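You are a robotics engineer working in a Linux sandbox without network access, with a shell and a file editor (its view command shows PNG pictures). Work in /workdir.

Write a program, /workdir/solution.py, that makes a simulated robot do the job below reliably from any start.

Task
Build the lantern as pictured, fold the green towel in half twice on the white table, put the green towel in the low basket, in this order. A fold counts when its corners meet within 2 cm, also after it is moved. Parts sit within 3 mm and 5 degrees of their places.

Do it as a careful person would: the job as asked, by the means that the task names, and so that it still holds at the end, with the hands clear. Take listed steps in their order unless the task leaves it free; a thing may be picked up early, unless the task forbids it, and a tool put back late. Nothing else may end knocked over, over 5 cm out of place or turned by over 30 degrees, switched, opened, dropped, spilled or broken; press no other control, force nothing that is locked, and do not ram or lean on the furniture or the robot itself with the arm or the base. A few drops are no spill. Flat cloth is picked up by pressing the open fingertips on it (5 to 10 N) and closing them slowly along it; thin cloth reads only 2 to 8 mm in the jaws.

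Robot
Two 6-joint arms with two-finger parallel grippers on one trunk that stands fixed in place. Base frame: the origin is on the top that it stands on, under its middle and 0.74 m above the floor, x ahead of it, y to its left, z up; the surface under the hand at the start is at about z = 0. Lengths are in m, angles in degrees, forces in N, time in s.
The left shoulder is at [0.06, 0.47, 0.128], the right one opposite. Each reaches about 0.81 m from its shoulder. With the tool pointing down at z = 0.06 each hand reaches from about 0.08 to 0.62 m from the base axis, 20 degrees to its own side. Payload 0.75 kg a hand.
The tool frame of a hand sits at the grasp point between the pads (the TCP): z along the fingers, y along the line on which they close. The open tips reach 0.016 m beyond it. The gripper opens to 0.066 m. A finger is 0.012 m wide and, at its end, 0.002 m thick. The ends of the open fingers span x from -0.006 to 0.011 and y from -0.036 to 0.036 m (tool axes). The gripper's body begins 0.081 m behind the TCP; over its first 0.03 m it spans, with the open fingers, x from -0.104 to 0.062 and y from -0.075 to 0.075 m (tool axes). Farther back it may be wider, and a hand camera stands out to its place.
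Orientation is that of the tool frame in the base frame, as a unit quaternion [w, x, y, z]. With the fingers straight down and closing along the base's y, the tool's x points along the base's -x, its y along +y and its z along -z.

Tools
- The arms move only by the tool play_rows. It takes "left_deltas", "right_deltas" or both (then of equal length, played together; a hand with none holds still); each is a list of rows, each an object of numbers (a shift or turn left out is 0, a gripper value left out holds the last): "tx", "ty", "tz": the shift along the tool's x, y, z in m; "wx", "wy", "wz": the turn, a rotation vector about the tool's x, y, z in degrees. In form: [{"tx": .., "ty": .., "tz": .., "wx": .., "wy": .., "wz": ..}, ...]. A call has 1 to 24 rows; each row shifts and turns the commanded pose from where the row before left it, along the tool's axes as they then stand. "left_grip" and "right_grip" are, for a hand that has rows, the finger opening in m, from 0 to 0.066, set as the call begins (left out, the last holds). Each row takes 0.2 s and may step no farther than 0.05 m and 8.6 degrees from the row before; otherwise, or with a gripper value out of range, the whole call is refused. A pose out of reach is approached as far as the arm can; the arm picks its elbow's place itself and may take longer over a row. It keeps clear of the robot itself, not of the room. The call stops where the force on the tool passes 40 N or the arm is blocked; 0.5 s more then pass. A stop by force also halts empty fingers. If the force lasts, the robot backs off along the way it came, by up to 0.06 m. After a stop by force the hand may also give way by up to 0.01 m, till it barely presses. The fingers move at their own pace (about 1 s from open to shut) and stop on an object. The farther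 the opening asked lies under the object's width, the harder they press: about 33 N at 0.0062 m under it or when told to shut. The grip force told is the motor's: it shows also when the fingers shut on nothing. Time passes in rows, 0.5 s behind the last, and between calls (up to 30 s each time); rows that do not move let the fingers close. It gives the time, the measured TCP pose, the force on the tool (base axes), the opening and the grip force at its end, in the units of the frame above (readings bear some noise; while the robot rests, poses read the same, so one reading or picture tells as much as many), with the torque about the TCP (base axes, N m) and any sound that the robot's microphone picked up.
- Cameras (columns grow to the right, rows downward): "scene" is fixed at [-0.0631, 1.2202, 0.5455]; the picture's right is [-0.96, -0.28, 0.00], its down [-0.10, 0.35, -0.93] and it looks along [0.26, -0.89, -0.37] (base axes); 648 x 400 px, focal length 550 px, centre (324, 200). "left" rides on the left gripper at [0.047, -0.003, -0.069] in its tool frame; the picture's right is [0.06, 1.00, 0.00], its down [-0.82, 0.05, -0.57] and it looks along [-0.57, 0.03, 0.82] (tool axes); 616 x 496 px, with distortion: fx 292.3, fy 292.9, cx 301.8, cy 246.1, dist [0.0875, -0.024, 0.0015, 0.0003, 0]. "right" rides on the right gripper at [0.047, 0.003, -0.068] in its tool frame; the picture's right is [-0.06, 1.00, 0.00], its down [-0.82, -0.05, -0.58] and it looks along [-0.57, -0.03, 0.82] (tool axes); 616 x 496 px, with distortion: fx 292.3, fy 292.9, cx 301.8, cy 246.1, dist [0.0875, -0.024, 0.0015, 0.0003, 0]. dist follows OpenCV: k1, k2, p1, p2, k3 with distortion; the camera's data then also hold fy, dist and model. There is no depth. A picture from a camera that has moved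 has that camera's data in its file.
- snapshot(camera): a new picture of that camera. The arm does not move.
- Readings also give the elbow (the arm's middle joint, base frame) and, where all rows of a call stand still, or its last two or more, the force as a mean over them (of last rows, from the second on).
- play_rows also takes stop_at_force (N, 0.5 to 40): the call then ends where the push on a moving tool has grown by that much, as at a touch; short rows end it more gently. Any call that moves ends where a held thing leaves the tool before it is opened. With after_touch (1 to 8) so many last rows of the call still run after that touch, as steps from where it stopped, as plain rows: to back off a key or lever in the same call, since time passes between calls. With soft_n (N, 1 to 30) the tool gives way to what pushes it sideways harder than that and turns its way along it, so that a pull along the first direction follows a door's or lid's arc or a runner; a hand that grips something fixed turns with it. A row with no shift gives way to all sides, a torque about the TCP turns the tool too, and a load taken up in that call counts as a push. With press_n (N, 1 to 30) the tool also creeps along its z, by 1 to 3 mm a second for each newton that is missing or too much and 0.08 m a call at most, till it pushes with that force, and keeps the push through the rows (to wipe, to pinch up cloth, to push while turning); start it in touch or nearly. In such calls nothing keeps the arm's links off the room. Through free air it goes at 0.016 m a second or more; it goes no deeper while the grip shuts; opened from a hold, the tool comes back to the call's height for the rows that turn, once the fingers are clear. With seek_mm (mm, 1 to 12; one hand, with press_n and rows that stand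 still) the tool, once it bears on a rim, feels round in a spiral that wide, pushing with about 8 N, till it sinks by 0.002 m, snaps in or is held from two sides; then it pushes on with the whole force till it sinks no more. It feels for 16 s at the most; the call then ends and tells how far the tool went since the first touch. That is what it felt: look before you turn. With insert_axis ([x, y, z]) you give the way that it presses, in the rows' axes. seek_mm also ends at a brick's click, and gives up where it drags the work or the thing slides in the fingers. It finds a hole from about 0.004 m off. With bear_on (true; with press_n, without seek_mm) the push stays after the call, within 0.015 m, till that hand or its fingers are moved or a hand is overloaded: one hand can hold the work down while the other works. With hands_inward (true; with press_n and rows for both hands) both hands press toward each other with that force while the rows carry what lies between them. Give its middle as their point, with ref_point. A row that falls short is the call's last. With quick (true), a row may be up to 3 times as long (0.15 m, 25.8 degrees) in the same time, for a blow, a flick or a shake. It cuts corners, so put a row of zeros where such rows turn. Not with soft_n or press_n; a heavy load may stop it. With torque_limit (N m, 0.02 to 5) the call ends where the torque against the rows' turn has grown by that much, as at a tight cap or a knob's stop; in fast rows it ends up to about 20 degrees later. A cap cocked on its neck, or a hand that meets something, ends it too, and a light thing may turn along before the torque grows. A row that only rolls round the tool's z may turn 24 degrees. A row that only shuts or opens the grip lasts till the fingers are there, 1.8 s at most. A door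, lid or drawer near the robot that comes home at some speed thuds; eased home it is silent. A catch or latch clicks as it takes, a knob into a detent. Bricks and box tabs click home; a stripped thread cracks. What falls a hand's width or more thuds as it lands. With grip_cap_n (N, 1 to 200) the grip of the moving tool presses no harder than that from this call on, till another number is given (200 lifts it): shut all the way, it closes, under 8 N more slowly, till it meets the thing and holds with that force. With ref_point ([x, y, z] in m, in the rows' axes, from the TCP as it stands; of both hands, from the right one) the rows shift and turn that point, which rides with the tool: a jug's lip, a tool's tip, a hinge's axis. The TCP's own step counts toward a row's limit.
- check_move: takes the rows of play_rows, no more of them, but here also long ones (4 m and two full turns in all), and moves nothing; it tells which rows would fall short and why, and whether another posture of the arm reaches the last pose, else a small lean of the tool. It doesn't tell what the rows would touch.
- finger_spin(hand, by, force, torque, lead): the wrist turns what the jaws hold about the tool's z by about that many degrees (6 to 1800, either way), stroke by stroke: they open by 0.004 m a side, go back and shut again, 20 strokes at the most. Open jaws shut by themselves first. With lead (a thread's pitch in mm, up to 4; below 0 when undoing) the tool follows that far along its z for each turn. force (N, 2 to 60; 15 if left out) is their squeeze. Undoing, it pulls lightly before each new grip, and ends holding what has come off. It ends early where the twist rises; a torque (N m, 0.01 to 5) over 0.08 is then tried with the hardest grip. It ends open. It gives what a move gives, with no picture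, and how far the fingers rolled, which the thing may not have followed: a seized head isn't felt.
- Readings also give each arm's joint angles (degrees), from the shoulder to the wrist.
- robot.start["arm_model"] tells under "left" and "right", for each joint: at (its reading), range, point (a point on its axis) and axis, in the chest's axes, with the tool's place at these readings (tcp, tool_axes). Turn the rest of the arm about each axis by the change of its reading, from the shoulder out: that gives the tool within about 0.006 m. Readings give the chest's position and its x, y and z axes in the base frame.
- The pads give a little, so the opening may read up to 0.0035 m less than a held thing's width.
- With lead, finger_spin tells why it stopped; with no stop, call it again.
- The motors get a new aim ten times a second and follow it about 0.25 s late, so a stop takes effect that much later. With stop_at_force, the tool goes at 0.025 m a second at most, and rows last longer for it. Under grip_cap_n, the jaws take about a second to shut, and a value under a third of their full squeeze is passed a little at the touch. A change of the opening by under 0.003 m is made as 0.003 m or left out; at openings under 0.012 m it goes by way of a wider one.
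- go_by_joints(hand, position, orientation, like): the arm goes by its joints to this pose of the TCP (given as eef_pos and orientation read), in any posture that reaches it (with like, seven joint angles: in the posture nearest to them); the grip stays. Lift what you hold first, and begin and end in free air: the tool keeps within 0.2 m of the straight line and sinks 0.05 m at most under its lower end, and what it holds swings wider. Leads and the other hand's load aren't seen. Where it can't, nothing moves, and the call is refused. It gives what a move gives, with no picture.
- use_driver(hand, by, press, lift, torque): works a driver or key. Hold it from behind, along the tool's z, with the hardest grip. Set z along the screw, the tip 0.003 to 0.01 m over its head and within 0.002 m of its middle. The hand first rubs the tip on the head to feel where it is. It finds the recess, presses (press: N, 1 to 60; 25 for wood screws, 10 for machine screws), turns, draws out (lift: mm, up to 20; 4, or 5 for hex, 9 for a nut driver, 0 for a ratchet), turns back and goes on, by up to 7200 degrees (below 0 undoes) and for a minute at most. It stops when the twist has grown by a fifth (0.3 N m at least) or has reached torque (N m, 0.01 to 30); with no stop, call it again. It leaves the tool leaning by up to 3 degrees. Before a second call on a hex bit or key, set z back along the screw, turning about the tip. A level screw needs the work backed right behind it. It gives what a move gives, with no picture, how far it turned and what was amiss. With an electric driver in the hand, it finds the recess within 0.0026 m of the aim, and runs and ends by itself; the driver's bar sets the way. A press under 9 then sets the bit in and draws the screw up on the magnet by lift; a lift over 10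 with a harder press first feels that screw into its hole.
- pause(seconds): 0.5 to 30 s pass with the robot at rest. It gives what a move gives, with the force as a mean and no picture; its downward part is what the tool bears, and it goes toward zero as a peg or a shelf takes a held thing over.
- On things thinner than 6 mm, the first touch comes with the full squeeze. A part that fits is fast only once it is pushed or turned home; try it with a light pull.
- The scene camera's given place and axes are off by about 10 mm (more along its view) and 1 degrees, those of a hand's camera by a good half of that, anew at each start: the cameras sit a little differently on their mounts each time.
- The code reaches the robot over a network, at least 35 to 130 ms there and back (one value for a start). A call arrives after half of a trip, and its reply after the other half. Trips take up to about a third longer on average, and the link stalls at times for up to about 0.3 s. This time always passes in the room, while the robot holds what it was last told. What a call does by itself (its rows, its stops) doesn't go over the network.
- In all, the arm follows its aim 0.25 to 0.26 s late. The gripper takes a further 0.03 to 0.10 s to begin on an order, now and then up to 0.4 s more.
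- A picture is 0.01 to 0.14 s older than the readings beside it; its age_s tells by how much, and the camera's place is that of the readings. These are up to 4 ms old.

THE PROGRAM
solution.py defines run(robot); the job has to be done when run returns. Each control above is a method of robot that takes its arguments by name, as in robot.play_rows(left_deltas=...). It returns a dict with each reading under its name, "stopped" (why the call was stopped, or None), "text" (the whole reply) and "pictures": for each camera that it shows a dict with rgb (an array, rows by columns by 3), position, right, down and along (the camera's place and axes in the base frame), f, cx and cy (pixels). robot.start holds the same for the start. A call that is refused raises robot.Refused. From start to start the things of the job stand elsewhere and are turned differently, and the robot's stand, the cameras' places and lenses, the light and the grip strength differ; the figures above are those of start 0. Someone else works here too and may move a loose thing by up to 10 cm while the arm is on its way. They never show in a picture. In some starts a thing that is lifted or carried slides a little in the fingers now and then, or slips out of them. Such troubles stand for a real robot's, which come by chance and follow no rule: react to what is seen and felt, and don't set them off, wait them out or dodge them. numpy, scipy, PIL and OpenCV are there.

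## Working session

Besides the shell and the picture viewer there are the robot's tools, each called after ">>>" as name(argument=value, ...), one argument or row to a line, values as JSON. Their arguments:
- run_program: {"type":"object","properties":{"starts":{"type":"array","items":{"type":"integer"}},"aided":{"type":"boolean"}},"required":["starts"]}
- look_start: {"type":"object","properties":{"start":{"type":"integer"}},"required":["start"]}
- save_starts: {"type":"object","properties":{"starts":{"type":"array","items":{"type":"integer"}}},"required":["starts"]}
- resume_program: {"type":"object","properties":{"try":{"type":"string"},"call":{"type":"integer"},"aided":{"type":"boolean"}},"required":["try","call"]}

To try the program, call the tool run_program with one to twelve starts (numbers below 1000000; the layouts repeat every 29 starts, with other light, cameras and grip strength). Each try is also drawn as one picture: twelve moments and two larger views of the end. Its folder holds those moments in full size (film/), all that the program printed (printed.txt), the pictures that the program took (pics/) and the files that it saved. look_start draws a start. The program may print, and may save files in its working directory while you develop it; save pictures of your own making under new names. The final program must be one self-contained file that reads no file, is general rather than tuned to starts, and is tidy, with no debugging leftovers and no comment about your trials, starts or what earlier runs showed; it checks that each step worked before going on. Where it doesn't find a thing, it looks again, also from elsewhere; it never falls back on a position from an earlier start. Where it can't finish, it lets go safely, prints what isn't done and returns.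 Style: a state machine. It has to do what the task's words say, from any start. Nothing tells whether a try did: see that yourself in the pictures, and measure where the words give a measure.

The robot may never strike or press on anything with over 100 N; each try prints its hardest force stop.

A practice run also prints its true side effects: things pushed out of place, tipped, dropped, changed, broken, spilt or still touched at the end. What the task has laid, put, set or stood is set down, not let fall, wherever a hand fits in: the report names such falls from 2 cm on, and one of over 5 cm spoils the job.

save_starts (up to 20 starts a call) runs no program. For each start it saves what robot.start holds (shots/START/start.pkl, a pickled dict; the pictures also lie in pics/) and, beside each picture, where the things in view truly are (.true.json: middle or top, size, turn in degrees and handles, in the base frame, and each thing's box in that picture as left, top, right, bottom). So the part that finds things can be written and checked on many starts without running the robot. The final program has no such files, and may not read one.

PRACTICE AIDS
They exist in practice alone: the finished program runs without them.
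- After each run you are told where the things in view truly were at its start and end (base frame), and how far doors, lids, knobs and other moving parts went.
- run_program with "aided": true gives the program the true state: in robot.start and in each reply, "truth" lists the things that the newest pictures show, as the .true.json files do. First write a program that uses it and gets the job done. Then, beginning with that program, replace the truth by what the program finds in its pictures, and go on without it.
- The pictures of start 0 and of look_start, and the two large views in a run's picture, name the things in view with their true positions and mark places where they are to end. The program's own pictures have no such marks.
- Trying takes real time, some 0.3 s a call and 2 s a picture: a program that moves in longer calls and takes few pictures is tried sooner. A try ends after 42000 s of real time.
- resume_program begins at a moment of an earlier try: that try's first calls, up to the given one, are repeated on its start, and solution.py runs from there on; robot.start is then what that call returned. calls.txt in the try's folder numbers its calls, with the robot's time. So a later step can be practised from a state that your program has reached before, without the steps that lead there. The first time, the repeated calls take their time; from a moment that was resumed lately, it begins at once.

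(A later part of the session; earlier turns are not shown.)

```bash
cd /workdir && cat src/70_towel.py
```

```text
# ---------------------------------------------------------------- handling the towel

LOOKOUTS = [(0.35, 0.1, 0.0), (0.35, -0.2, 0.0), (0.35, -0.45, 0.0), (0.35, 0.35, 0.0)]
INSET = 0.018                              # how far from its tip the fingers take a corner
CORNER_OPENING = 0.058
# How far the hands aim beyond their goals and beside them. The inner layers of the second fold come out longer
# than the outer ones; the first fold is laid aside by half of that, so that both pairs of corners share it.
FIRST_AIM, SECOND_AIM = {"left": (0.021, 0.005), "right": (0.028, 0.008)}, {"left": (0.010, -0.003)}
ASIDE = [0.05, -0.04]
SCOOP = {1: 0, 2: 1, 4: 1}
EMPTY = 0.001                              # fingers that shut farther than this hold no cloth


def within_reach(arm, tips, R):
    """The hand with its fingertips at a point, leaning away from the shoulder as far as that takes."""
    for lean in range(0, 61):
        pose = tips_at(tips, turned(direction(arm.bearing(tips) - 90) * lean) @ R)
        joints = arm.joints_for(pose)
        if joints is not None and joints[2] > 36:
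            return pose
    raise Trouble(f"the {arm.side} hand cannot reach {tips.round(3)}")


def at_ease(arm, *poses):
    """Whether the arm reaches these poses with some way left in every joint."""
    joints = [arm.joints_for(pose, margin=4) for pose in poses]
    return all(q is not None and q[2] > 36 for q in joints)


def track(arm, stops):
    """Rows that take the fingertips through these (point, axes, number of rows)."""
    last, path = Pose(arm.target.outward(TIPS), arm.target.R), []
    for point, R, count in stops:
        goal = Pose(point, within_reach(arm, point, R).R)
        between = [last.toward(goal, (i + 1) / count) for i in range(count)]
        path += [arm.needs(within_reach(arm, pose.p, pose.R)) for pose in between]
        last = goal
    return path


def rise_angle(layers, opening):
    """The lean at which one fingertip stands on the table and the other on so many layers."""
    return np.degrees(np.arcsin(layers * 0.0035 / opening))


class Pinch:
    """A hand's hold on an edge of the towel: the outer finger stands on the table beside it, the inner one on the cloth."""

    def __init__(self, arm, inward, facing, aside, opening):
        self.arm, self.inward, self.opening = arm, inward, opening
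        self.along, self.across = direction(inward), direction(inward + 90)
        self.facing = facing               # where the camera looks, from the inward heading
        self.aside = aside                 # how far the hold is from the corner, along `across`
        self.depth = opening - 0.005       # how far from the edge the inner finger stands
        self.nod = 0.0

    def axes(self, lean, nod=0.0):
        """The hand with its fingertips leaning inward, and by `nod` the way that the camera looks."""
        return turned(-self.across * lean) @ hand_axes(self.inward + self.facing, nod)

    def fingertip(self, pose, opening):
        """The tip of the inner finger."""
        return pose.outward(TIPS) + pose.R[:, 1] * np.sign(pose.R[:, 1] @ self.along) * opening / 2


class Hands:
    """What the two hands can do with cloth: look at it, slide it, take it, carry it and let it go."""

    def __init__(self, rig, lantern):
        self.rig, self.left, self.right = rig, rig.left, rig.right
        self.lantern, self.basket = lantern, None
        self.paths, self.summit = {}, 0    # the carry under way, and the row from which it goes on rather than back

    def other(self, arm):
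        return self.right if arm is self.left else self.left

    def nearer_arm(self, point):
        return self.left if point[1] > 0 else self.right

    def room(self, arm, pose, opening=OPEN):
        """How far the hand in this pose stays from the other hand, the lantern, the trunk, the basket and the table's back."""
        points, others = pose.outward(hand_hull(opening)), self.other(arm).target.outward(hand_hull(0.0))
        posts = np.array([(*self.lantern[:2], FOOT.radius, SEAT[CROWN] + CROWN.height), (0, 0, 0.05, 0.5)])
        return min(np.linalg.norm(points[:, None] - others, axis=2).min() - 0.025, clearance(points, posts),
                   self.basket.clearance(points) - 0.004, (0.545 + 0.3 * points[:, 2] - points[:, 0]).min())

    def reach(self, arm, pose, opening=OPEN):
        """Goes to a pose over the lantern and the basket, or just over the towel if it is near."""
        arm.travel(pose, 0.07 if length((arm.target.p - pose.p)[:2]) < 0.08 else 0.15, opening)

    def park(self, arm):
        bearing = -35 if arm is self.left else 35
        pose = Pose(at_height(arm.shoulder + direction(bearing) * 0.2, 0.22), hand_axes(bearing))
        if length(arm.target.p - pose.p) > 0.02:
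            arm.travel(pose, 0.15, OPEN)

    def camera_over(self, arm, spot, yaw, height, lean=0):
        """The hand with its camera at this height and the spot in the part of the picture that the fingers leave free."""
        for lean in range(lean, 50, 2):
            R = hand_axes(yaw, lean)
            eye = at_height(spot, height) - direction(yaw) * height * np.tan(np.radians(lean + 14))
            pose = Pose(eye - R @ arm.mount.p, R)
            if arm.reaches(pose) and arm.needs(pose)[2] > 34:
                return pose
        raise Trouble(f"the {arm.side} hand cannot look at {spot.round(3)}")

    def look_at(self, spot):
        arm = self.nearer_arm(spot)
        self.park(self.other(arm))
        arm.travel(self.camera_over(arm, spot, arm.bearing(spot), 0.32), 0.15, OPEN)
        return arm.look()

    def inspect(self, arm, corner, slack=0.035):
        """Looks closely at a corner of the towel; gives that of the uppermost layer and that of the outline."""
        ways = []
        for aside in (0, -20, 20, -40, 40, -60, 60):
            for lean in (14, 6):
                try:
                    pose = self.camera_over(arm, corner.tip, corner.inward + aside, 0.165, lean)
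                except Trouble:
                    continue
                ways += [pose] if self.room(arm, pose) > 0.015 else []
        self.reach(arm, ways[0] if ways else self.camera_over(arm, corner.tip, arm.bearing(corner.tip), 0.2))
        view = arm.look()
        lowest = Corner(at_height(corner.tip, level(1)), corner.inward)
        return find_corner(view, corner, slack), find_corner(view, lowest, slack, uppermost=False)

    def settle(self, arm, point, R, opening=None):
        """Brings the fingertips to rest at a point in free air, from above."""
        for attempt in range(5):
            arm.play(arm.ease_down(tips_at(point, R), 0.005), opening)
            if length(arm.tips - point) < 0.0012:
                break

    def touch(self, arm, point, R, opening=None):
        """Lowers the fingertips till they bear on something near this point; gives their height."""
        self.settle(arm, point + UP * 0.013, R, opening)
        for height in point[2] + np.arange(0.003, -0.016, -0.0015):
            arm.move(tips_at(at_height(point, height), R), step=0.003, free=False)
            if arm.tips[2] > height + 0.002:
                return arm.tips[2]
        raise Trouble("the fingers find nothing to rest on")

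    def slide(self, grip, goal, turn, layers):
        """Slides and turns the towel by pressing the open fingertips on it."""
        def poses(yaw, lean, z):
            return [tips_at(at_height(grip + (goal - grip) * share, z), hand_axes(yaw + turn * share, lean)) for share in np.linspace(0, 1, 7)]

        ways = [(lean + abs(wrapped(yaw + turn / 2 - arm.bearing(grip))) / 10, arm, yaw, lean)
                for arm in (self.left, self.right) for yaw in heading(goal - grip) + np.array([0, 180]) for lean in range(0, 46, 3)
                if at_ease(arm, *poses(yaw, lean, 0.0), *poses(yaw, lean, 0.06))]
        if not ways:
            raise Trouble("the towel is out of reach")
        _, arm, yaw, lean = min(ways, key=lambda way: way[0])
        self.park(self.other(arm))
        self.reach(arm, poses(yaw, lean, 0.06)[0])
        height = self.touch(arm, at_height(grip, layers * LAYER), hand_axes(yaw, lean)) - 0.0035
        arm.move(*poses(yaw, lean, height), step=0.008, free=False)
        note("slid", arm.side, lean, grip / MM, (goal - grip) / MM, turn, (arm.tips - goal) / MM, arm.force)
        arm.move(arm.target.shifted(UP * 0.05), step=0.01)

    def way_to(self, arm, corner):
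        """The hand's axes for a corner: the fingers close across it, and lean only along it."""
        ways = []
        for half_turn in (0, 180):
            for skew in range(-15, 16, 5):
                for lean in range(-21, 46, 3):
                    poses = [tips_at(corner.inset(INSET) + UP * z, hand_axes(corner.inward + half_turn + skew, lean)) for z in (0, 0.05)]
                    if at_ease(arm, *poses):
                        room = min(0.02, *(self.room(arm, pose, CORNER_OPENING) for pose in poses))
                        awkward = abs(lean) * (2 if lean < 0 else 1) + 1.5 * abs(skew) + half_turn / 10 + abs(arm.needs(poses[0])[5]) / 10
                        ways += [(awkward - 2 * room / MM, poses[0].R, room, half_turn, skew, lean)] if room > 0 else []
        if not ways:
            raise Trouble("a corner of the towel is out of reach")
        note("way", arm.side, *min(ways, key=lambda way: way[0])[2:])
        return min(ways, key=lambda way: way[0])[1]

    def take(self, arm, corner, below=0):
        """Takes a corner from above: one that lies within the towel, or one with so many layers right under it."""
        for attempt in range(2):
            R = self.way_to(arm, corner)
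            self.reach(arm, tips_at(corner.inset(INSET) + UP * 0.05, R))
            guess, corner = corner, find_corner(arm.look(), corner, 0.04)
            if corner is None:
                raise Trouble("a corner of the towel is not where it was")
            if length(corner.tip - guess.tip) < 0.025 and abs(wrapped(corner.inward - guess.inward)) < 15:
                break
        place, beside = corner.inset(INSET), at_height(corner.inset(-0.025), 0)
        under = self.touch(arm, beside if below else at_height(place, LAYER), R, CORNER_OPENING) + below * LAYER
        self.settle(arm, at_height(place, under + 0.02), R)
        for height in under + np.array([0.0045, 0.0032, 0.002]):       # the fingers shut just clear of the cloth below
            path = arm.line(tips_at(at_height(place, height + 0.0005), R), step=0.002)
            arm.play([None] * 3 * (arm.opening < 0.02) + path, CORNER_OPENING, free=False)
            if arm.tips[2] > height + 0.0005:
                arm.move(arm.target.shifted(UP * (height - arm.tips[2])), step=0.0015, free=False)
            at = arm.tips - at_height(place, under)
            arm.hold_still(5, grip=0)
            note("take", arm.side, "touch", under / MM, "shut", at / MM, "lean", 180 - Pose(R=R).tilt(), "w", arm.opening / MM)
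            if arm.opening > EMPTY:
                return corner
        raise Trouble("the fingers have missed the towel")

    def straddle(self, pinch, corner, layers):
        """Sets the open fingers astride the edge beside a corner and presses them down."""
        arm, height = pinch.arm, level((layers + 1) // 2)
        leans = [rise_angle(layers, opening) for opening in (pinch.opening, 0.006 + 0.004 * layers)]
        for attempt in range(2):
            lookout = at_height(corner.tip, 0.08) + pinch.across * np.clip(pinch.aside, -0.02, 0.02) + pinch.along * 0.01
            place = at_height(corner.tip, 0) + pinch.across * pinch.aside
            nods = [nod for nod in range(-30, 31, 3) if at_ease(arm, tips_at(lookout, pinch.axes(leans[0], nod)), *(
                tips_at(place + pinch.along * inward, pinch.axes(lean, nod)) for inward, lean in zip((0.01, pinch.depth), leans)))]
            if not nods:
                raise Trouble("an edge of the towel is out of reach")
            pinch.nod = min(nods, key=abs)
            R = pinch.axes(leans[0], pinch.nod)
            self.reach(arm, tips_at(lookout, R))
            view = arm.look()
            guess, corner = corner, find_corner(view, Corner(at_height(corner.tip, height), corner.inward), 0.035, uppermost=False)
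            if corner is None:
                raise Trouble("a corner of the towel is not where it was")
            if length((corner.tip - guess.tip)[:2]) < 0.025:
                break
        edge = at_height(corner.tip, 0) + pinch.across * pinch.aside
        rim = Pose(edge, about_z(pinch.inward)).inward(np.pad(Spread([view], height).rim, ((0, 0), (0, 1))))
        rim = rim[(np.abs(rim[:, 1]) < 0.008) & (np.abs(rim[:, 0]) < 0.02), 0]
        edge += pinch.along * (rim.mean() - 0.001 if len(rim) else 0.0)
        middle = edge + pinch.along * (pinch.depth - pinch.opening / 2)
        touch = self.touch(arm, middle + UP * layers * 0.002, R, pinch.opening)
        give = 0.007 * length((middle - arm.shoulder)[:2])             # the arm is the softer the farther it reaches
        arm.move(tips_at(at_height(middle, touch - give), R), step=0.002, free=False)
        pinch.depth, pinch.aside = (arm.tips - edge) @ pinch.along + pinch.opening / 2, (arm.tips - corner.tip) @ pinch.across
        note("pinch", arm.side, "off", (edge - corner.tip) @ pinch.along / MM, "touch", touch / MM, "a", pinch.depth / MM, "side", pinch.aside / MM, arm.force)

    def shut(self, pinches, layers):
        """Shuts the fingers in stages. The inner one pins the layers, the outer one scoops along the table."""
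        pins = {pinch: pinch.fingertip(pinch.arm.target, pinch.opening) for pinch in pinches}
        narrowest = 0.006 + 0.004 * layers
        for opening in [*np.linspace(pinches[0].opening, narrowest, 4)[1:], 0] if SCOOP[layers] else []:
            for attempt in range(3):
                paths = {}
                for pinch, pin in pins.items():
                    pose = Pose(R=pinch.axes(rise_angle(layers, max(opening, narrowest)), pinch.nod))
                    pose = pose.shifted(pin - pinch.fingertip(pose, opening or 0.003 * layers))
                    paths[pinch.arm] = pinch.arm.line(pose, step=0.007) + [None] * (1 if opening else 3)
                try:
                    self.rig.play(paths, dict.fromkeys(paths, opening), free=False)
                    note("stage", *[(a.opening / MM, a.force[2], (a.tips - a.target.outward(TIPS))[2] / MM) and "%.0f:F%.0f:h%.1f" % (a.opening / MM, a.force[2], (a.tips - a.target.outward(TIPS))[2] / MM) for a in paths])
                    break
                except Slip:               # the loose cloth between the fingers comes and goes
                    continue
        if not SCOOP[layers]:
            self.rig.play({p.arm: [None] * 5 for p in pinches}, {p.arm: 0 for p in pinches}, free=False)
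        note("shut", *[pinch.arm.opening / MM for pinch in pinches])
        if any(pinch.arm.opening < EMPTY * layers ** 1.3 for pinch in pinches):
            raise Trouble("the fingers have missed the towel")

    def carry(self, stops, summit, free=False):
        """Moves the hands together through their stops; after so many of these there is no way back."""
        self.paths = {arm: [arm.aim] + track(arm, stops[arm]) for arm in stops}
        self.summit = sum(stop[2] for stop in next(iter(stops.values()))[:summit])
        note("room", *[min(self.room(a, a.true_pose(q), 0.005) for q in p[len(p) // 2:]) / MM for a, p in self.paths.items()])
        self.rig.play({arm: path[1:] for arm, path in self.paths.items()}, {}, free=free)
        note("carried", *[(arm.tips - stops[arm][-1][0]) / MM for arm in stops], *[arm.opening / MM for arm in stops])
        self.paths = {}

    def release(self, *arms, opening=0.04, away=UP * 0.05):
        self.rig.play({arm: [None] * 4 for arm in arms}, {arm: opening for arm in arms}, free=False)
        self.rig.play({arm: track(arm, [(arm.target.outward(TIPS) + away, arm.target.R, 5)]) for arm in arms}, {})

    def let_go(self):
        """Ends a carry that was cut short, at its nearer end, and opens the hands there."""
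        paths, self.paths = self.paths, {}
        if any(EMPTY < arm.opening < 0.03 for arm in paths):
            row = int(np.mean([np.abs(np.array(path) - arm.joints).sum(1).argmin() for arm, path in paths.items()]))
            self.rig.play({arm: path[row:] if row > self.summit else path[row:0:-1] for arm, path in paths.items()}, {}, free=False)
        shut = [arm for arm in (self.left, self.right) if arm.opening < 0.03]
        if shut:
            self.release(*shut)


class Towel:
    """The towel's part of the job. The first fold goes from far to near, the second from left to right."""

    def __init__(self, rig, lantern):
        self.hands, self.left, self.right = Hands(rig, lantern), rig.left, rig.right; self.rig = rig
        self.spread = None                 # the towel as last seen
        self.size = None                   # of the open towel
        self.folds = 0
        self.goals = {}                    # the corners on which each hand has laid its own
        self.tops = {}                     # and its own, as they were seen to lie there
        self.pinch = None                  # the hold by which the folded towel is carried

    def find_basket(self):
        hands, views = self.hands, []
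        for spot in sorted(np.array(LOOKOUTS), key=lambda spot: spot[1]):
            views.append(hands.look_at(spot))
            basket = find_basket(views, spot, 3)
            if basket:
                views += [hands.look_at(basket.middle + direction(basket.turn) * end) for end in (-0.12, 0.06)]
                basket = find_basket(views, basket.middle, 4, basket.turn + np.arange(-9, 9.1, 1))
            if basket:
                hands.basket = basket
                return
        raise Trouble("the basket is not in sight")

    def look_over(self):
        """Looks till the towel's whole outline has been seen, and tells from its size how often it is folded."""
        views, spots = [], ([self.spread.middle] if self.spread else []) + list(np.array(LOOKOUTS))
        while spots and len(views) < 10:
            views.append(self.hands.look_at(spots.pop(0)))
            spread = Spread(views, level(min(self.folds + 1, 2)))
            if spread.area > 0.01 and len(spread.unseen) < 8:
                self.spread = spread.measure()
                self.size = self.size or spread.depth * spread.width
                self.folds = int(np.clip(round(np.log2(self.size / (spread.depth * spread.width))), 0, 2))
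                note("spread", self.folds, spread.area * 1e4, spread.middle[:2] / MM, spread.turn, *[c.tip[:2] / MM for c in spread.corners])
                return spread
            if spread.area > 0.01:
                crowd = (np.linalg.norm(spread.unseen[:, None] - spread.unseen, axis=2) < 0.1).sum(1)
                spots.insert(0, at_height(spread.unseen[crowd.argmax()], 0))
        raise Trouble("the towel is not wholly in sight")

    def flaps(self):
        """The corners that lie turned over on the open towel, each with the place where it belongs."""
        flaps = [(self.spread.flap(corner), corner.tip) for corner in self.spread.corners]
        return [(flap, place) for flap, place in flaps if flap]

    def turn_back(self, corners, below=0):
        """Each hand takes a corner and lays it out flat at its place."""
        stops = {}
        for arm, (corner, place) in corners.items():
            start = self.hands.take(arm, corner, below).tip
            way, half, R = unit(at_height(place - start, 0)), length(place - start) / 2, arm.target.R
            stops[arm] = [(at_height(start + way * (half - 0.015), max(half - 0.025, 0.035)), R, 6 + 3 * below),
                          (at_height(place - way * min(0.065, 0.8 * half), 0.035), turned(np.cross(UP, way) * 15) @ R, 7 + 3 * below)]
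        self.hands.carry(stops, 1)
        self.hands.release(*stops)

    def open_flap(self):
        corner, place = self.flaps()[-1]
        arm = self.left if place[1] > self.spread.middle[1] else self.right
        self.hands.park(self.hands.other(arm))
        self.turn_back({arm: (corner, place)})

    def open_fold(self):
        spread = self.spread
        back = direction(spread.turn) * 2 * spread.depth if self.folds == 1 else direction(spread.turn + 90) * 2 * spread.width
        self.turn_back({arm: (top, top.tip + back + unit(back) * 0.04) for arm, top in self.tops.items()}, self.folds)

    def place(self):
        """Where the towel's middle should lie for the next step: in reach, and clear of the basket and the lantern."""
        basket, half = self.hands.basket, self.spread.width / 2
        rim = basket.frame.outward(np.array([[-1, 1, 0], [1, 1, 0]]) * [basket.LENGTH / 2, basket.WIDTH / 2, 0])[:, 1].max()
        right_end = max(min(-0.16, self.hands.lantern[1] - 0.11 - 2 * half), rim + 0.1)
        return np.array([(0.325, 0.275, 0.275)[self.folds], right_end + half, 0.0])

    def out_of_place(self):
        off = np.abs(self.place() - self.spread.middle)[:2]
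        return (off > ((0.015, 0.015), (0.045, 0.025), (0.07, 0.05))[self.folds]).any() or abs(self.spread.turn) > (8, 12, 25)[self.folds]

    def slide(self):
        place, middle, turn = self.place(), self.spread.middle, -self.spread.turn
        way = place - middle
        if length(way) < 0.03 and abs(turn) > 5:                   # it is turned by drawing one end aside
            way = direction(self.spread.turn + 90) * np.sign(way[1])
        grip = middle if self.folds == 2 else self.spread.leading_spot(way, 0.038)
        self.hands.slide(grip, place + about_z(turn) @ (grip - middle), turn, 2 ** self.folds)
        self.spread.middle = place

    def fold(self, pinches, corners, goals, span, aim, lean):
        """Pinches an edge beside its corners, lifts it upright, sights the goals again and lays it down on them."""
        hands, layers = self.hands, 2 ** self.folds
        for pinch, corner in zip(pinches, corners):
            hands.straddle(pinch, corner, layers)
        arms, rows = [pinch.arm for pinch in pinches], int(span / 0.035)
        hands.shut(pinches, layers); tr(self, '')
        self.goals = {pinch.arm: Corner(goal.tip - pinch.along * pinch.opening / 3 * (1 - SCOOP[layers]), goal.inward) for pinch, goal in zip(pinches, goals)}

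        def stop(pinch, height, lean, rows, back=0.0, nod=0.0):
            """The fingertips with so much of the cloth hanging from them, the rest lying where it belongs."""
            height = min(height, span / 2 - pinch.depth)
            place = (at_height(self.goals[pinch.arm].tip, height + 0.002 + 0.006 * layers) + pinch.across * (pinch.aside + aim[pinch.arm.side][1])
                     + pinch.along * (aim[pinch.arm.side][0] - pinch.depth - height - back))
            return place, pinch.axes(lean, nod), rows

        hands.carry({pinch.arm: [(at_height(pinch.arm.tips, 0.025) + pinch.along * 0.015, pinch.arm.target.R, 3),
                                 stop(pinch, span, 12, rows, 0.01, -12 * self.folds)] for pinch in pinches}, 2, free=True)
        for pinch in pinches:
            expected = self.goals[pinch.arm]
            goal = self.goals[pinch.arm] = find_corner(pinch.arm.look(), expected, 0.04, uppermost=False) or expected
            note("goal", pinch.arm.side, (goal.tip - expected.tip)[:2] / MM)
        hands.carry({pinch.arm: [stop(pinch, span, 10, 2), stop(pinch, 0.05, -0.6 * lean, rows),
                                 stop(pinch, 0.015 + 0.005 * layers, -lean, 5)] for pinch in pinches}, 0)
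        hands.release(*arms, opening=0.03, away=pinches[0].along * 0.04 + UP * 0.035)

    def fold_once(self):
        near_right, far_right, far_left, near_left = self.spread.corners
        inward = self.spread.turn + 180
        pinches = [Pinch(self.right, inward, -90, -0.018, 0.045), Pinch(self.left, inward, 90, 0.018, 0.045)]
        self.fold(pinches, (far_right, far_left), (near_right, near_left), self.spread.depth, FIRST_AIM, 35)

    def fold_twice(self):
        near_right, _, _, near_left = self.spread.corners
        self.hands.park(self.right)
        self.fold([Pinch(self.left, self.spread.turn - 90, 90, ASIDE[0], 0.055)], [near_left], [near_right], self.spread.width, SECOND_AIM, 10)

    def misfit(self):
        """How far the uppermost corners lie from those below; one that doesn't show is taken to lie where it was sighted."""
        near_right, _, _, near_left = self.spread.corners
        corners = {self.right: near_right, self.left: near_left} if self.folds == 1 else {self.left: near_right}
        self.hands.park(self.right)
        gaps, self.tops = [], {}
        for arm, corner in corners.items():
            top, outline = self.hands.inspect(arm, Corner(at_height(corner.tip, level(2 * self.folds)), corner.inward))
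            if top is None or outline is None:
                raise Trouble("a corner of the fold is not to be seen")
            self.tops[arm] = top
            gaps += [length((top.tip - lower.tip)[:2]) for lower in (outline, self.goals.get(arm, outline))]
            note("misfit", arm.side, (top.tip - outline.tip)[:2] / MM, (top.tip - self.goals.get(arm, outline).tip)[:2] / MM)
        self.goals = {}
        return max(gaps)

    def pick_up(self):
        """Takes all four layers by their open end, beside the corners, and lifts them till they hang free."""
        hands, arm = self.hands, self.right
        hands.park(self.left)
        self.pinch = pinch = Pinch(arm, self.spread.turn + 90, -90, ASIDE[1], OPEN)
        hands.straddle(pinch, self.spread.corners[0], 4)
        hands.shut([pinch], 4); tr(self, '')
        hands.carry({arm: [(at_height(arm.tips, z) + pinch.along * inward, pinch.axes(lean, pinch.nod), rows)
                           for inward, z, lean, rows in ((0.025, 0.065, 30, 5), (0.075, 0.22, 12, 8), (0.075, 0.33, 12, 4))]}, 3, free=True)

    def lay_in(self):
        """Sights the basket again, lets the towel's lower end down at its far end and draws the rest toward the near end."""
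        hands, arm = self.hands, self.right
        centred = self.spread.depth / 2 + self.pinch.aside

        def over_basket(x, y, z, rows):
            return hands.basket.frame.outward(np.array([x, y, z])), Pinch(arm, hands.basket.turn, -90, 0, 0).axes(12), rows

        views = []
        for x, y, rows in ((0.0, 0.13, 16), (0.08, 0.06, 4), (-0.08, 0.06, 5)):
            hands.carry({arm: [over_basket(x, y, 0.33, rows)]}, 0, free=True)
            views.append(arm.look())
            seen = find_basket(views, hands.basket.middle, 4, hands.basket.turn + np.arange(-30, 31, 1.5))
            if seen:
                hands.basket = seen if length(seen.middle - hands.basket.middle) > 0.015 else hands.basket
                break
        hands.carry({arm: [over_basket(x, centred * share, z, rows) for x, share, z, rows in (
            (0.04, 0.25, 0.33, 6), (0.13, 0.25, 0.235, 7), (0.09, 0.3, 0.195, 4), (0.01, 0.5, 0.115, 6), (-0.08, 0.75, 0.04, 6),
            (-0.095, 0.75, 0.024, 3))]}, 0); tr(self, '')
        hands.release(arm, opening=0.05, away=UP * 0.1)

    def lies_in_basket(self):
        basket = self.hands.basket
        spread = Spread([self.hands.look_at(basket.middle + direction(basket.turn) * end) for end in (-0.1, 0.04)], 0.025)
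        beyond = np.abs(basket.frame.inward(np.pad(spread.rim, ((0, 0), (0, 1))))[:, :2]) - [basket.LENGTH / 2, basket.WIDTH / 2]
        note("inside", spread.area * 1e4, beyond.max(0) / MM)
        return spread.area > 0.02 and beyond.max() < 0.008
```

```bash
cd /workdir && cat src/90_job.py && cat dev/f2.py && cat dev/cy.py
```

```text
# ---------------------------------------------------------------- the job

class Job:
    """The state machine. Each state does one step and names the next; trouble leads to its fallback state."""

    FALLBACK = {"survey": "survey", "place_foot": "put_back", "pick_part": "put_back", "fit_part": "put_back",
                "check_part": "put_back", "put_back": "put_back", "find_basket": "find_basket"}
    PATIENCE = 10                          # setbacks allowed for one part or one fold
    TOLERANCE = {1: 0.02, 2: 0.025}        # how far apart the corners of each fold may seem to lie

    def __init__(self, robot):
        self.rig = Rig(robot)
        self.lantern, self.towel = Lantern(self.rig), None
        self.state, self.setbacks, self.attempts = "survey", 0, 0
        self.parts = list(PARTS)           # still to be put in place
        self.carried = False               # whether the part in turn has been over the lantern
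        self.good_folds, self.in_basket = 0, False

    def step(self):
        try:
            self.state = getattr(self, self.state)()
        except (Trouble, self.rig.robot.Refused) as trouble:
            print(f"{self.state}: {trouble}")
            note("TROUBLE", trouble)
            self.setbacks += 4 if self.state == "survey" else 1
            if self.state == "finish":
                self.state = None
            else:
                self.state = self.FALLBACK.get(self.state, "let_go") if self.setbacks <= self.PATIENCE else "finish"

    def park(self, arm, bearing, reach=0.24):
        arm.travel(Pose(at_height(arm.shoulder + direction(bearing) * reach, 0.24), hand_axes(bearing)), 0.2, OPEN)

    def survey(self):
        self.park(self.rig.right, 40)
        self.lantern.survey()
        self.park(self.rig.left, 0)
        self.lantern.calibrate_other_arm(self.rig.right)
        self.park(self.rig.right, 40)
        return "place_foot"

    def next_part(self):
        self.parts.pop(0)
        self.setbacks, self.carried = 0, False
        return "pick_part" if self.parts else "find_basket"

    def place_foot(self):
        site = self.lantern.site()
        if length((site - self.lantern.places[FOOT])[:2]) > 0.01:
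            self.lantern.pick(FOOT)
            self.lantern.set_down(FOOT, site)
            if not self.lantern.find_foot(self.rig.left.look(), 0.006):
                raise Trouble("the foot does not stand where it was set down")
        return self.next_part()

    def pick_part(self):
        self.lantern.pick(self.parts[0])
        return "fit_part"

    def fit_part(self):
        self.carried = True
        self.lantern.fit(self.parts[0])
        return "check_part"

    def check_part(self):
        self.carried = False
        if not self.lantern.is_seated(self.parts[0]):
            raise Trouble(f"the {self.parts[0].name} does not sit in its place")
        self.lantern.accept(self.parts[0])
        return self.next_part()

    def put_back(self):
        fallen = self.carried and not self.lantern.is_holding()
        self.lantern.put_back(self.parts[0])
        self.carried = fallen
        if self.lantern.foot_lost:
            self.lantern.look_for(FOOT)
        if self.parts[0] is FOOT:
            return "place_foot"
        return "check_part" if fallen else "pick_part"

    def find_basket(self):
        self.towel = self.towel or Towel(self.rig, self.lantern.places[FOOT])
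        self.towel.find_basket()
        return "look_at_towel"

    def look_at_towel(self):
        towel = self.towel
        towel.look_over()
        self.good_folds = min(self.good_folds, towel.folds)
        if towel.folds > self.good_folds:
            return "check_fold"
        if towel.folds == 0 and towel.flaps():
            return "open_flap"
        return "slide_towel" if towel.out_of_place() else ("fold_once", "fold_twice", "pick_up_towel")[towel.folds]

    def attempt(self, action):
        """Does something to the towel, unless that has been tried too often."""
        self.attempts += 1
        if self.attempts > self.PATIENCE:
            self.setbacks = self.PATIENCE
            raise Trouble("the towel does not do as it should")
        action()

    def open_flap(self):
        self.attempt(self.towel.open_flap)
        return "look_at_towel"

    def slide_towel(self):
        self.attempt(self.towel.slide)
        return "look_at_towel"

    def fold_once(self):
        self.attempt(self.towel.fold_once)
        return "look_at_towel"

    def fold_twice(self):
        self.attempt(self.towel.fold_twice)
        return "look_at_towel"

    def check_fold(self):
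        if self.towel.misfit() > self.TOLERANCE[self.towel.folds]:
            print("check_fold: the corners do not meet")
            return "open_fold"
        self.good_folds, self.setbacks, self.attempts = self.towel.folds, 0, 0
        return "slide_towel" if self.towel.out_of_place() else ("fold_twice", "pick_up_towel")[self.good_folds - 1]

    def open_fold(self):
        self.attempt(self.towel.open_fold)
        return "look_at_towel"

    def pick_up_towel(self):
        self.attempt(self.towel.pick_up)
        return "lay_in_basket"

    def lay_in_basket(self):
        self.towel.lay_in()
        return "check_basket"

    def check_basket(self):
        self.in_basket = self.towel.lies_in_basket()
        if not self.in_basket:
            print("check_basket: the towel does not lie within the basket")
        return "finish"

    def let_go(self):
        self.towel.hands.let_go()
        return "look_at_towel"

    def finish(self):
        """Frees both hands, takes them out of the way and tells what is left undone."""
        undone = [f"the lantern's {shape.name} is not in its place" for shape in self.parts]
        undone += ["the towel is not folded twice"] * (self.good_folds < 2) + ["the towel is not in the basket"] * (not self.in_basket)
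        print("Not done: " + "; ".join(undone) if undone else "Done.")
        if self.towel:
            self.towel.hands.let_go()
        elif self.lantern.held is not None:
            self.lantern.put_back(self.parts[0])
        self.park(self.rig.left, -20)
        self.park(self.rig.right, 20)


def run(robot):
    job = Job(robot)
    while job.state:
        job.step()

ORDER=[179,184,173,174,175,176,177,178,180,181,182,183]
_i=ORDER.index(START)
_all=[dict(D=D,z=z,a=a,scoop=s,o=60) for s in (1,0) for a in (25,45) for z in (14,24) for D in (0,45)]
_r=np.random.RandomState(_i//4).permutation(16)
VARIANTS=[dict(_all[k]) for k in _r[_i%4*4:_i%4*4+4]]; VARIANTS[-1]['basket']=1
BAIL=3; MEND=True
import sys,glob,numpy as np
# per carry: offsets of the layers against the lowest at pick-up (toward the crease, longer), their change, the grip and the corners' heights in it
def rel(t,order,basket=False):
    c,m=t; c=c[order]; d=(c[1:]-c[0])[:,:2]; s=np.sign(m-c[:,:2].mean(0))
    return np.c_[d[:,1]*s[1],-d[:,0]] if basket else d*[s[0],-1]
def load(runs):
    for d in sorted(sum([glob.glob('/workdir/runs/%s*'%a) for a in runs],[])):
        T=[]; on=False; v=None; order=[0,1,2,3]
        for l in open(d+'/notes.txt'):
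            w=l.split()
            if l.startswith('== pick_up_towel'): on=True
            if not on: continue
            if l.startswith('== cyc'): v=eval(w[2])
            if l.startswith('shut'): sh=float(w[1])
            if l.startswith('TROUBLE'): print('  ',d[-3:],l.strip()[:80])
            if l.startswith('== finish'): break
            if l.startswith('TRUTH'):
                P=lambda w:np.array([list(map(int,p.split(','))) for p in w]); k=w.index('out')
                T.append((P(w[1:5]),P(w[k+1:w.index('top')])[:,:2].mean(0)))
                if len(T)%3==1 and len(T)>1:
                    yield dict(run=d[-3:],n=len(T)//3,v=v,before=rel(T[-4],order),after=rel(T[-1],order,v.get('basket')),w=sh,z=T[-3][0][order,2],z1=T[-1][0][order,2],mid=rel(T[-3],order))
                    if v.get('flip',0) and not v.get('push'): order=order[::-1]
if __name__=='__main__':
    f=lambda c:' '.join('%d,%d'%tuple(x) for x in c)
    for r in load(sys.argv[1:]): print(r['run'],f(r['before']),'D',f(r['after']-r['before']),'w%.0f z'%r['w'],*r['z'],'|',*r['z1'],'|',*[k[0]+str(int(x)) for k,x in r['v'].items()],'mid '+f(r['mid']) if r['v'].get('push') else '')
```

```bash
cd /workdir && cat src/10_geometry.py src/30_arm.py && cat dev/note.py dev/hooks.py
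```

```text
"""Builds the candle lantern, folds the green towel twice and lays it in the low basket.

Both arms read their own place a few degrees wrong, so each one first calibrates itself
from what its hand camera sees. A state machine (class Job) then does the steps in order
and checks each of them by eye or by touch before it goes on.
"""
import cv2
import numpy as np
from scipy.optimize import least_squares
from scipy.spatial.transform import Rotation

MM = 0.001
UP = np.array([0.0, 0.0, 1.0])


class Trouble(Exception):
    """A step has not worked; the state machine decides what follows."""


class Slip(Trouble):
    """What the fingers held has left them."""


# ---------------------------------------------------------------- geometry

def unit(v):
    return v / np.maximum(np.linalg.norm(v, axis=-1, keepdims=True), 1e-12)


def length(v):
    return float(np.linalg.norm(v))


def at_height(xy, z):
    return np.array([xy[0], xy[1], z])


def heading(v):
    return float(np.degrees(np.arctan2(v[1], v[0])))


def direction(degrees):
    return np.array([np.cos(np.radians(degrees)), np.sin(np.radians(degrees)), 0.0])


def wrapped(degrees):
    return (degrees + 180) % 360 - 180


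def about_y(degrees):
    c, s = np.cos(np.radians(degrees)), np.sin(np.radians(degrees))
    return np.array([[c, 0, s], [0, 1, 0], [-s, 0, c]])


def about_z(degrees):
    c, s = np.cos(np.radians(degrees)), np.sin(np.radians(degrees))
    return np.array([[c, -s, 0], [s, c, 0], [0, 0, 1]])


def turned(vector):
    """Rotation matrix of a rotation vector in degrees."""
    return cv2.Rodrigues(np.radians(np.asarray(vector, float)))[0]


def turn_of(R):
    """Rotation vector in degrees of a rotation matrix."""
    return np.degrees(Rotation.from_matrix(R).as_rotvec())


def hand_axes(yaw, lean=0.0):
    """Fingers down, the camera looking toward `yaw`, the tips leaning that way by `lean`."""
    return about_z(yaw) @ about_y(180 - lean)


class Pose:
    def __init__(self, p=(0, 0, 0), R=None):
        self.p = np.array(p, float)
        self.R = np.eye(3) if R is None else R

    @staticmethod
    def of(vector):
        """From a shift in mm and a rotation vector in degrees."""
        return Pose(np.asarray(vector[:3]) * MM, turned(vector[3:]))

    def __mul__(self, other):
        return Pose(self.p + self.R @ other.p, self.R @ other.R)

    def inverse(self):
        return Pose(-self.p @ self.R, self.R.T)

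    def outward(self, points):
        return points @ self.R.T + self.p

    def inward(self, points):
        return (points - self.p) @ self.R

    def shifted(self, shift):
        return Pose(self.p + shift, self.R)

    def toward(self, other, share):
        return Pose(self.p + (other.p - self.p) * share, self.R @ turned(turn_of(self.R.T @ other.R) * share))

    def tilt(self):
        return float(np.degrees(np.arccos(np.clip(self.R[2, 2], -1, 1))))


# ---------------------------------------------------------------- arms

UPPER_ARM, FOREARM, HAND = np.array([0.05955, 0.0, 0.3]), 0.3, 0.1998
JOINT_LIMITS = np.array([[-172, -100, 22, -100, 12, -170], [172, 67, 174, 100, 122, 170]])
ELBOW_LIMIT = -0.575                                       # there may be a wall on the right
FRICTION = np.array([0.17, 0.17, 0.4, 0.2, 0.22, 0.15])    # how far each joint trails its command, degrees
SHOULDER_FRICTION, SHOULDER_SAG = 1.1, 2.45                # more of it, and sag, for each metre of reach
STILL = dict.fromkeys(("tx", "ty", "tz", "wx", "wy", "wz"), 0.0)
OPEN = 0.066
TIPS = np.array([0.0025, 0.0, 0.016])                      # between the fingertips, tool frame


def tips_at(point, R):
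    return Pose(point - R @ TIPS, R)


class Arm:
    """One arm: its kinematics, its calibration and its moves. Poses are true poses unless named otherwise."""

    def __init__(self, rig, side):
        self.rig, self.side = rig, side
        start = rig.robot.start
        self.shoulder = np.add(start["arm_model"][side]["point"][1], start["chest position"])
        self.errors = np.zeros(12)         # joint offsets; shift and turn of the hand on the wrist (mm, degrees)
        self.tint = np.ones(3)             # the white table as this hand's camera shows it
        self.read(start)
        picture = start["pictures"][side]
        axes = Rotation.from_matrix(np.c_[picture["right"], picture["down"], picture["along"]]).as_matrix()
        self.mount = self.read_pose.inverse() * Pose(picture["position"], axes)
        self.restart()

    def read(self, reply):
        w, x, y, z = reply[self.side + "_orientation"]
        self.read_pose = Pose(reply[self.side + "_eef_pos"], Rotation.from_quat([x, y, z, w]).as_matrix())
        self.joints = self.solve(self.read_pose, stretch=True)
        self.opening = reply[self.side + "_gripper_width"]
        self.force = np.array(reply[self.side + "_ft_force"])

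    def chain(self, joints):
        upper = about_z(joints[0]) @ about_y(joints[1])
        fore = upper @ about_y(joints[2])
        R = fore @ about_z(joints[3]) @ about_y(joints[4]) @ about_z(joints[5])
        return Pose(self.shoulder + upper @ UPPER_ARM + fore[:, 2] * FOREARM + R[:, 2] * HAND, R)

    def solve(self, pose, stretch=False):
        """Joint angles, elbow up, for a pose as the arm reads it; None beyond its reach."""
        wrist = pose.p - pose.R[:, 2] * HAND - self.shoulder
        upper, skew = length(UPPER_ARM), np.arctan2(UPPER_ARM[0], UPPER_ARM[2])
        cosine = (wrist @ wrist - upper ** 2 - FOREARM ** 2) / (2 * upper * FOREARM)
        if abs(cosine) > 1 and not stretch:
            return None
        bend = np.arccos(np.clip(cosine, -1, 1))
        lift = (np.arctan2(length(wrist[:2]), wrist[2]) - skew
                - np.arctan2(FOREARM * np.sin(bend), upper + FOREARM * np.cos(bend)))
        waist, lift, elbow = heading(wrist), np.degrees(lift), np.degrees(bend + skew)
        M = (about_z(waist) @ about_y(lift + elbow)).T @ pose.R
        return np.array([waist, lift, elbow, heading(M[:, 2]), np.degrees(np.arccos(np.clip(M[2, 2], -1, 1))),
                         heading([-M[2, 0], M[2, 1]])])

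    def true_pose(self, joints, errors=None):
        errors = self.errors if errors is None else errors
        return self.chain(joints + errors[:6]) * Pose.of(errors[6:])

    def joints_for(self, pose, margin=0.0):
        """The readings at which the hand truly has this pose; None where it cannot."""
        joints = self.solve(pose * Pose.of(self.errors[6:]).inverse())
        if joints is None:
            return None
        joints = joints - self.errors[:6]
        elbow = self.shoulder + about_z(joints[0]) @ about_y(joints[1]) @ UPPER_ARM
        free = (JOINT_LIMITS[0] + margin < joints).all() and (joints < JOINT_LIMITS[1] - margin).all() and elbow[1] > ELBOW_LIMIT
        return joints if free else None

    def reaches(self, *poses):
        return all(self.joints_for(pose) is not None for pose in poses)

    @property
    def pose(self):
        return self.true_pose(self.joints)

    @property
    def tips(self):
        return self.pose.outward(TIPS)

    @property
    def target(self):
        return self.true_pose(self.aim)

    def bearing(self, point):
        return heading(np.asarray(point)[:2] - self.shoulder[:2])

    def needs(self, pose):
        joints = self.joints_for(pose)
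        if joints is None:
            raise Trouble(f"the {self.side} hand cannot reach {pose.p.round(3)}")
        return joints

    def swing(self, pose, pace=1.0, start=None):
        """Joint angles, row by row, of an arc about the shoulder to this pose."""
        start, goal = self.aim if start is None else start, self.needs(pose)
        first, last = (self.chain(np.r_[0, q[1:]]).p - self.shoulder for q in (start, goal))
        travel = length(last - first) + np.radians(abs(goal[0] - start[0])) * max(first[0], last[0])
        turn = np.abs(goal - start)
        spin = abs(goal[0] - start[0] - goal[5] + start[5]) + turn[3] + abs((goal - start)[[1, 2, 4]].sum())
        count = int(max(travel / 0.04, spin / 7.5, turn.max() / 12) / pace) + 1
        path = []
        for share in np.linspace(0, 1, count + 1)[1:-1]:
            joints = start + (goal - start) * share
            place = self.shoulder + about_z(joints[0]) @ (first + (last - first) * share)
            path.append(self.solve(Pose(place, self.chain(joints).R), stretch=True))
        return path + [goal]

    def line(self, *poses, step=0.02, start=None):
        """Joint angles, row by row, of straight lines through these poses."""
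        start, path = start or self.target, []
        for pose in poses:
            count = int(max(length(pose.p - start.p) / step, length(turn_of(start.R.T @ pose.R)) / 7.5)) + 1
            path += [self.needs(start.toward(pose, (i + 1) / count)) for i in range(count)]
            start = pose
        return path

    def rows_to(self, joints):
        """Rows to these joint angles; the command leads each joint by its friction."""
        reach = length((self.chain(joints).p - self.shoulder)[:2])
        friction = FRICTION + np.eye(6)[1] * SHOULDER_FRICTION * reach
        self.lead = np.clip(self.lead + 8 * (joints - self.aim), -friction, friction)
        self.aim = joints
        start, goal = self.command, self.chain(joints + self.lead - np.eye(6)[1] * SHOULDER_SAG * (reach - 0.24))
        whole = start.inverse() * goal
        count = int(max(length(whole.p) / 0.049, length(turn_of(whole.R)) / 8.5)) + 1
        rows = []
        for i in range(count):
            pose = start.toward(goal, (i + 1) / count)
            step = self.command.inverse() * pose
            shift, turn = step.p.round(4), turn_of(step.R).round(2)       # as finely as the robot takes them
            rows.append(dict(zip(STILL, map(float, np.r_[shift, turn]))))
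            self.command = self.command * Pose(shift, turned(turn))
        return rows

    def restart(self):
        """After a stop the robot's command starts afresh from where the hand is."""
        self.command, self.aim, self.lead, self.trust = self.read_pose, self.joints, np.zeros(6), 1.0

    def follow_press(self):
        """A call with a set push moves the command along the fingers, to somewhat beyond the touch."""
        along = self.read_pose.R[:, 2]
        self.command = self.command.shifted(along * ((self.read_pose.p - self.chain(self.aim).p) @ along + 0.01))
        self.aim, self.trust = self.joints, 1.0

    def learn(self):
        """A hand that has come to rest off its aim in free air tells where the command really is."""
        aim = self.chain(self.aim)
        self.command = aim.toward(self.read_pose, self.trust) * aim.inverse() * self.command
        self.trust = max(0.5, self.trust * 0.7)

    def play(self, path, grip=None, **options):
        return self.rig.play({self: path}, {self: grip}, **options)

    def go(self, pose, grip=None, pace=1.0):
        return self.play(self.swing(pose, pace), grip)

    def move(self, *poses, step=0.02, **options):
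        return self.play(self.line(*poses, step=step), **options)

    def hold_still(self, rows, grip=None, **options):
        return self.play([None] * rows, grip, free=False, **options)

    def above(self, pose, height):
        """The pose with the fingertips raised to this height, drawn in where the reach ends."""
        lifted = pose.shifted(UP * max(0.0, height - pose.outward(TIPS)[2]))
        for inward in np.arange(0, 0.2, 0.01) if lifted.p[2] > pose.p[2] else []:
            drawn_in = lifted.shifted(-direction(self.bearing(pose.p)) * inward)
            if self.reaches(drawn_in) and self.needs(drawn_in)[2] > 32:
                return drawn_in
        return pose

    def rise(self, height):
        """Rows that bring the fingertips up to this height."""
        start = self.target
        top = self.above(start, height)
        return self.line(top, step=0.03) if top.p[2] > start.p[2] + 0.005 else []

    def travel(self, pose, height, grip=None):
        """Goes to a pose with the fingertips at least this high on the way."""
        above = self.above(pose, height)
        path = self.rise(height)
        path += self.swing(above, start=path[-1] if path else None)
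        if above.p[2] > pose.p[2]:
            path += self.line(pose, step=0.025, start=above)
        return self.play(path, grip)

    def ease_down(self, pose, drop):
        """Rows that come straight down onto a pose; each joint ends from the same side every time."""
        top, start = pose.shifted(UP * drop), self.target
        path = self.line(start.shifted(UP * max(0.0, top.p[2] - start.p[2])), top, step=0.008)
        side = np.where(self.needs(pose) - path[-1] < -0.02, -1, 1)
        return path + [path[-1] - side * [0.3, 0, 0, 0.5, 0, 0], path[-1], path[-1]] + self.line(pose, step=0.002, start=top)

    def look(self):
        return View(self.rig.robot.snapshot(camera=self.side)["pictures"][self.side], self)

    def get_to_know_camera(self, views):
        self.mount = find_mount(views, self.mount)
        self.tint = np.median([view.white / view.white[1] for view in views], axis=0)

    def viewpoint(self, place, spot, twist=0.0):
        """The hand at `place` with `spot` in the part of the picture that the fingers leave free."""
        sight = spot - place - UP * 0.06
        lean = np.degrees(np.arctan2(length(sight[:2]) + 0.04, -sight[2])) - 24
        return Pose(place, turned(unit(sight) * twist) @ hand_axes(heading(sight), lean))


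class Rig:
    """Both arms and the calls that move them."""

    def __init__(self, robot):
        self.robot = robot
        self.left, self.right = Arm(self, "left"), Arm(self, "right")

    def play(self, paths, grips, free=True, **options):
        """Plays paths of joint angles together; None is a row that stands still."""
        todo = {arm: list(path) for arm, path in paths.items()}
        while any(todo.values()):
            rows = {arm: [] for arm in todo}
            while any(todo.values()) and max(map(len, rows.values())) < 21:
                for arm, path in todo.items():
                    joints = path.pop(0) if path else None
                    rows[arm] += [STILL] if joints is None else arm.rows_to(joints)
                for some in rows.values():
                    some += [STILL] * (max(map(len, rows.values())) - len(some))
            call = {arm.side + "_deltas": some for arm, some in rows.items()}
            call.update({arm.side + "_grip": float(np.clip(grip, 0, OPEN)) for arm, grip in grips.items() if grip is not None})
            reply = self.robot.play_rows(**call, **options)
            self.left.read(reply)
            self.right.read(reply)
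            cut_short = reply["stopped"] or any("out of reach" in key for key in reply)
            for arm in todo:
                if cut_short:
                    arm.restart()
                elif "press_n" in options:
                    arm.follow_press()
                elif free and not any(todo.values()):
                    arm.learn()
            if reply["stopped"] and "stop_at_force" not in options:
                raise (Slip if "left the tool" in reply["stopped"] else Trouble)(reply["stopped"].split(";")[0])
            if cut_short:
                break
        return reply

import time, pickle, os
np.set_printoptions(precision=1,suppress=True,linewidth=200)
START=int(os.getcwd().split('start')[-1]) if 'start' in os.getcwd() else -1
LOG=[]
def note(*a):
    print(*['[%.2f %.2f]'%(x.match,x.extent) if isinstance(x,Sighting) else '%.1f'%x if isinstance(x,float) else x for x in a],file=open('notes.txt','a'))
_look=Arm.look
def look(self):
    r=self.rig.robot.snapshot(camera=self.side); p=r['pictures'][self.side]
    LOG.append(dict(side=self.side,pic=p,joints=self.joints,opening=self.opening,errors=self.errors.copy(),mount=(self.mount.p,self.mount.R),truth=r.get('truth')))
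    pickle.dump(LOG[-1],open('v%03d.pkl'%(len(LOG)-1),'wb')); note('#',len(LOG)-1)
    return View(p,self)
Arm.look=look

import io
class Counted:
    def __init__(s,r,n): s.r=r; s.n=n; s.start=r.start; s.Refused=r.Refused
    def __getattr__(s,k):
        f=getattr(s.r,k)
        def g(**kw):
            s.n+=1; out=f(**kw)
            if out.get('stopped'): note('STOPPED',s.n,out['stopped'])
            return out
        return g
class Pick(pickle.Pickler):
    def persistent_id(s,o):
        if isinstance(o,Counted): return ('robot',)
        if isinstance(o,Shape): return ('shape',o.name)
        if isinstance(o,View): return ('none',)
        if isinstance(o,type) and globals().get(o.__name__) is o: return ('class',o.__name__)
class Unpick(pickle.Unpickler):
    def persistent_load(s,p):
        return {'robot':lambda:s.robot,'shape':lambda:globals()[p[1].upper()],'none':lambda:None,'class':lambda:globals()[p[1]]}[p[0]]()
LAST=[]; BAIL=2; MEND=False; RESUME=None; UNTIL=None; PATCH=lambda job:None
def tr(job,tag):
    if not job.rig.robot.start.get('truth'): return
    r=job.rig.robot.r.snapshot(camera='scene'); job.rig.robot.n+=1
    t=[x for x in r.get('truth') or [] if x['name']=='green towel']
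    if not t: return
    t=t[0]; c=np.array(t['own_corners']); LAST[:]=[c]; f=lambda c:' '.join('%d,%d,%d'%tuple(np.round(p*1e3)) for p in c)
    note('TRUTH',f(c),'| rel',' '.join('%d,%d'%tuple(np.round((p-c[2])[:2]*1e3)) for p in c[[0,1,3]]),'| out',f(np.array(t['corners'])),'top %d open %.2f'%(t['top_z']*1e3,t['lies_open']))
def tints(job,run):
    import glob
    fs=sorted(glob.glob('/workdir/runs/%s*/v0*.pkl'%run))[:30]; ds=[pickle.load(open(f,'rb')) for f in fs]
    for a in (job.rig.left,job.rig.right):
        vs=[View(d['pic'],a) for d in [d for d in ds if d['side']==a.side][:10]]; a.tint=np.median([v.white/v.white[1] for v in vs],axis=0)
def run(robot):
    if RESUME:
        import glob
        u=Unpick(open(glob.glob('/workdir/runs/%s*/ck%03d.pkl'%RESUME)[0],'rb')); u.robot=robot=Counted(robot,RESUME[1]); job=u.load()
    else:
        robot=Counted(robot,0); job=Job(robot)
    job.attempts=getattr(job,'attempts',0); job.good_folds=getattr(job,'good_folds',job.towel.folds if job.towel else 0); job.in_basket=False; PATCH(job); t0=time.time()
    while job.state and job.state!=UNTIL:
        Pick(open('ck%03d.pkl'%robot.n,'wb')).dump(job); note('==',job.state,'call',robot.n,'real',int(time.time()-t0))
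        st=job.state; job.step()
        if job.towel and (job.setbacks>=BAIL or job.state=='open_fold' and not MEND) or job.setbacks>=BAIL+3: break
        if st in ('open_flap','slide_towel','fold_once','fold_twice','pick_up_towel','lay_in_basket','let_go','open_fold') : tr(job,st)
    Pick(open('ck%03d.pkl'%robot.n,'wb')).dump(job); note('== end',job.state,'call',robot.n,'real',int(time.time()-t0))
def resume_from(table):
    global RESUME
    RESUME=table[START]
R76={130:('076_start130',351),131:('076_start131',298),132:('076_start132',313),133:('076_start133',326),134:('076_start134',380),136:('076_start136',431),137:('076_start137',323)}
```

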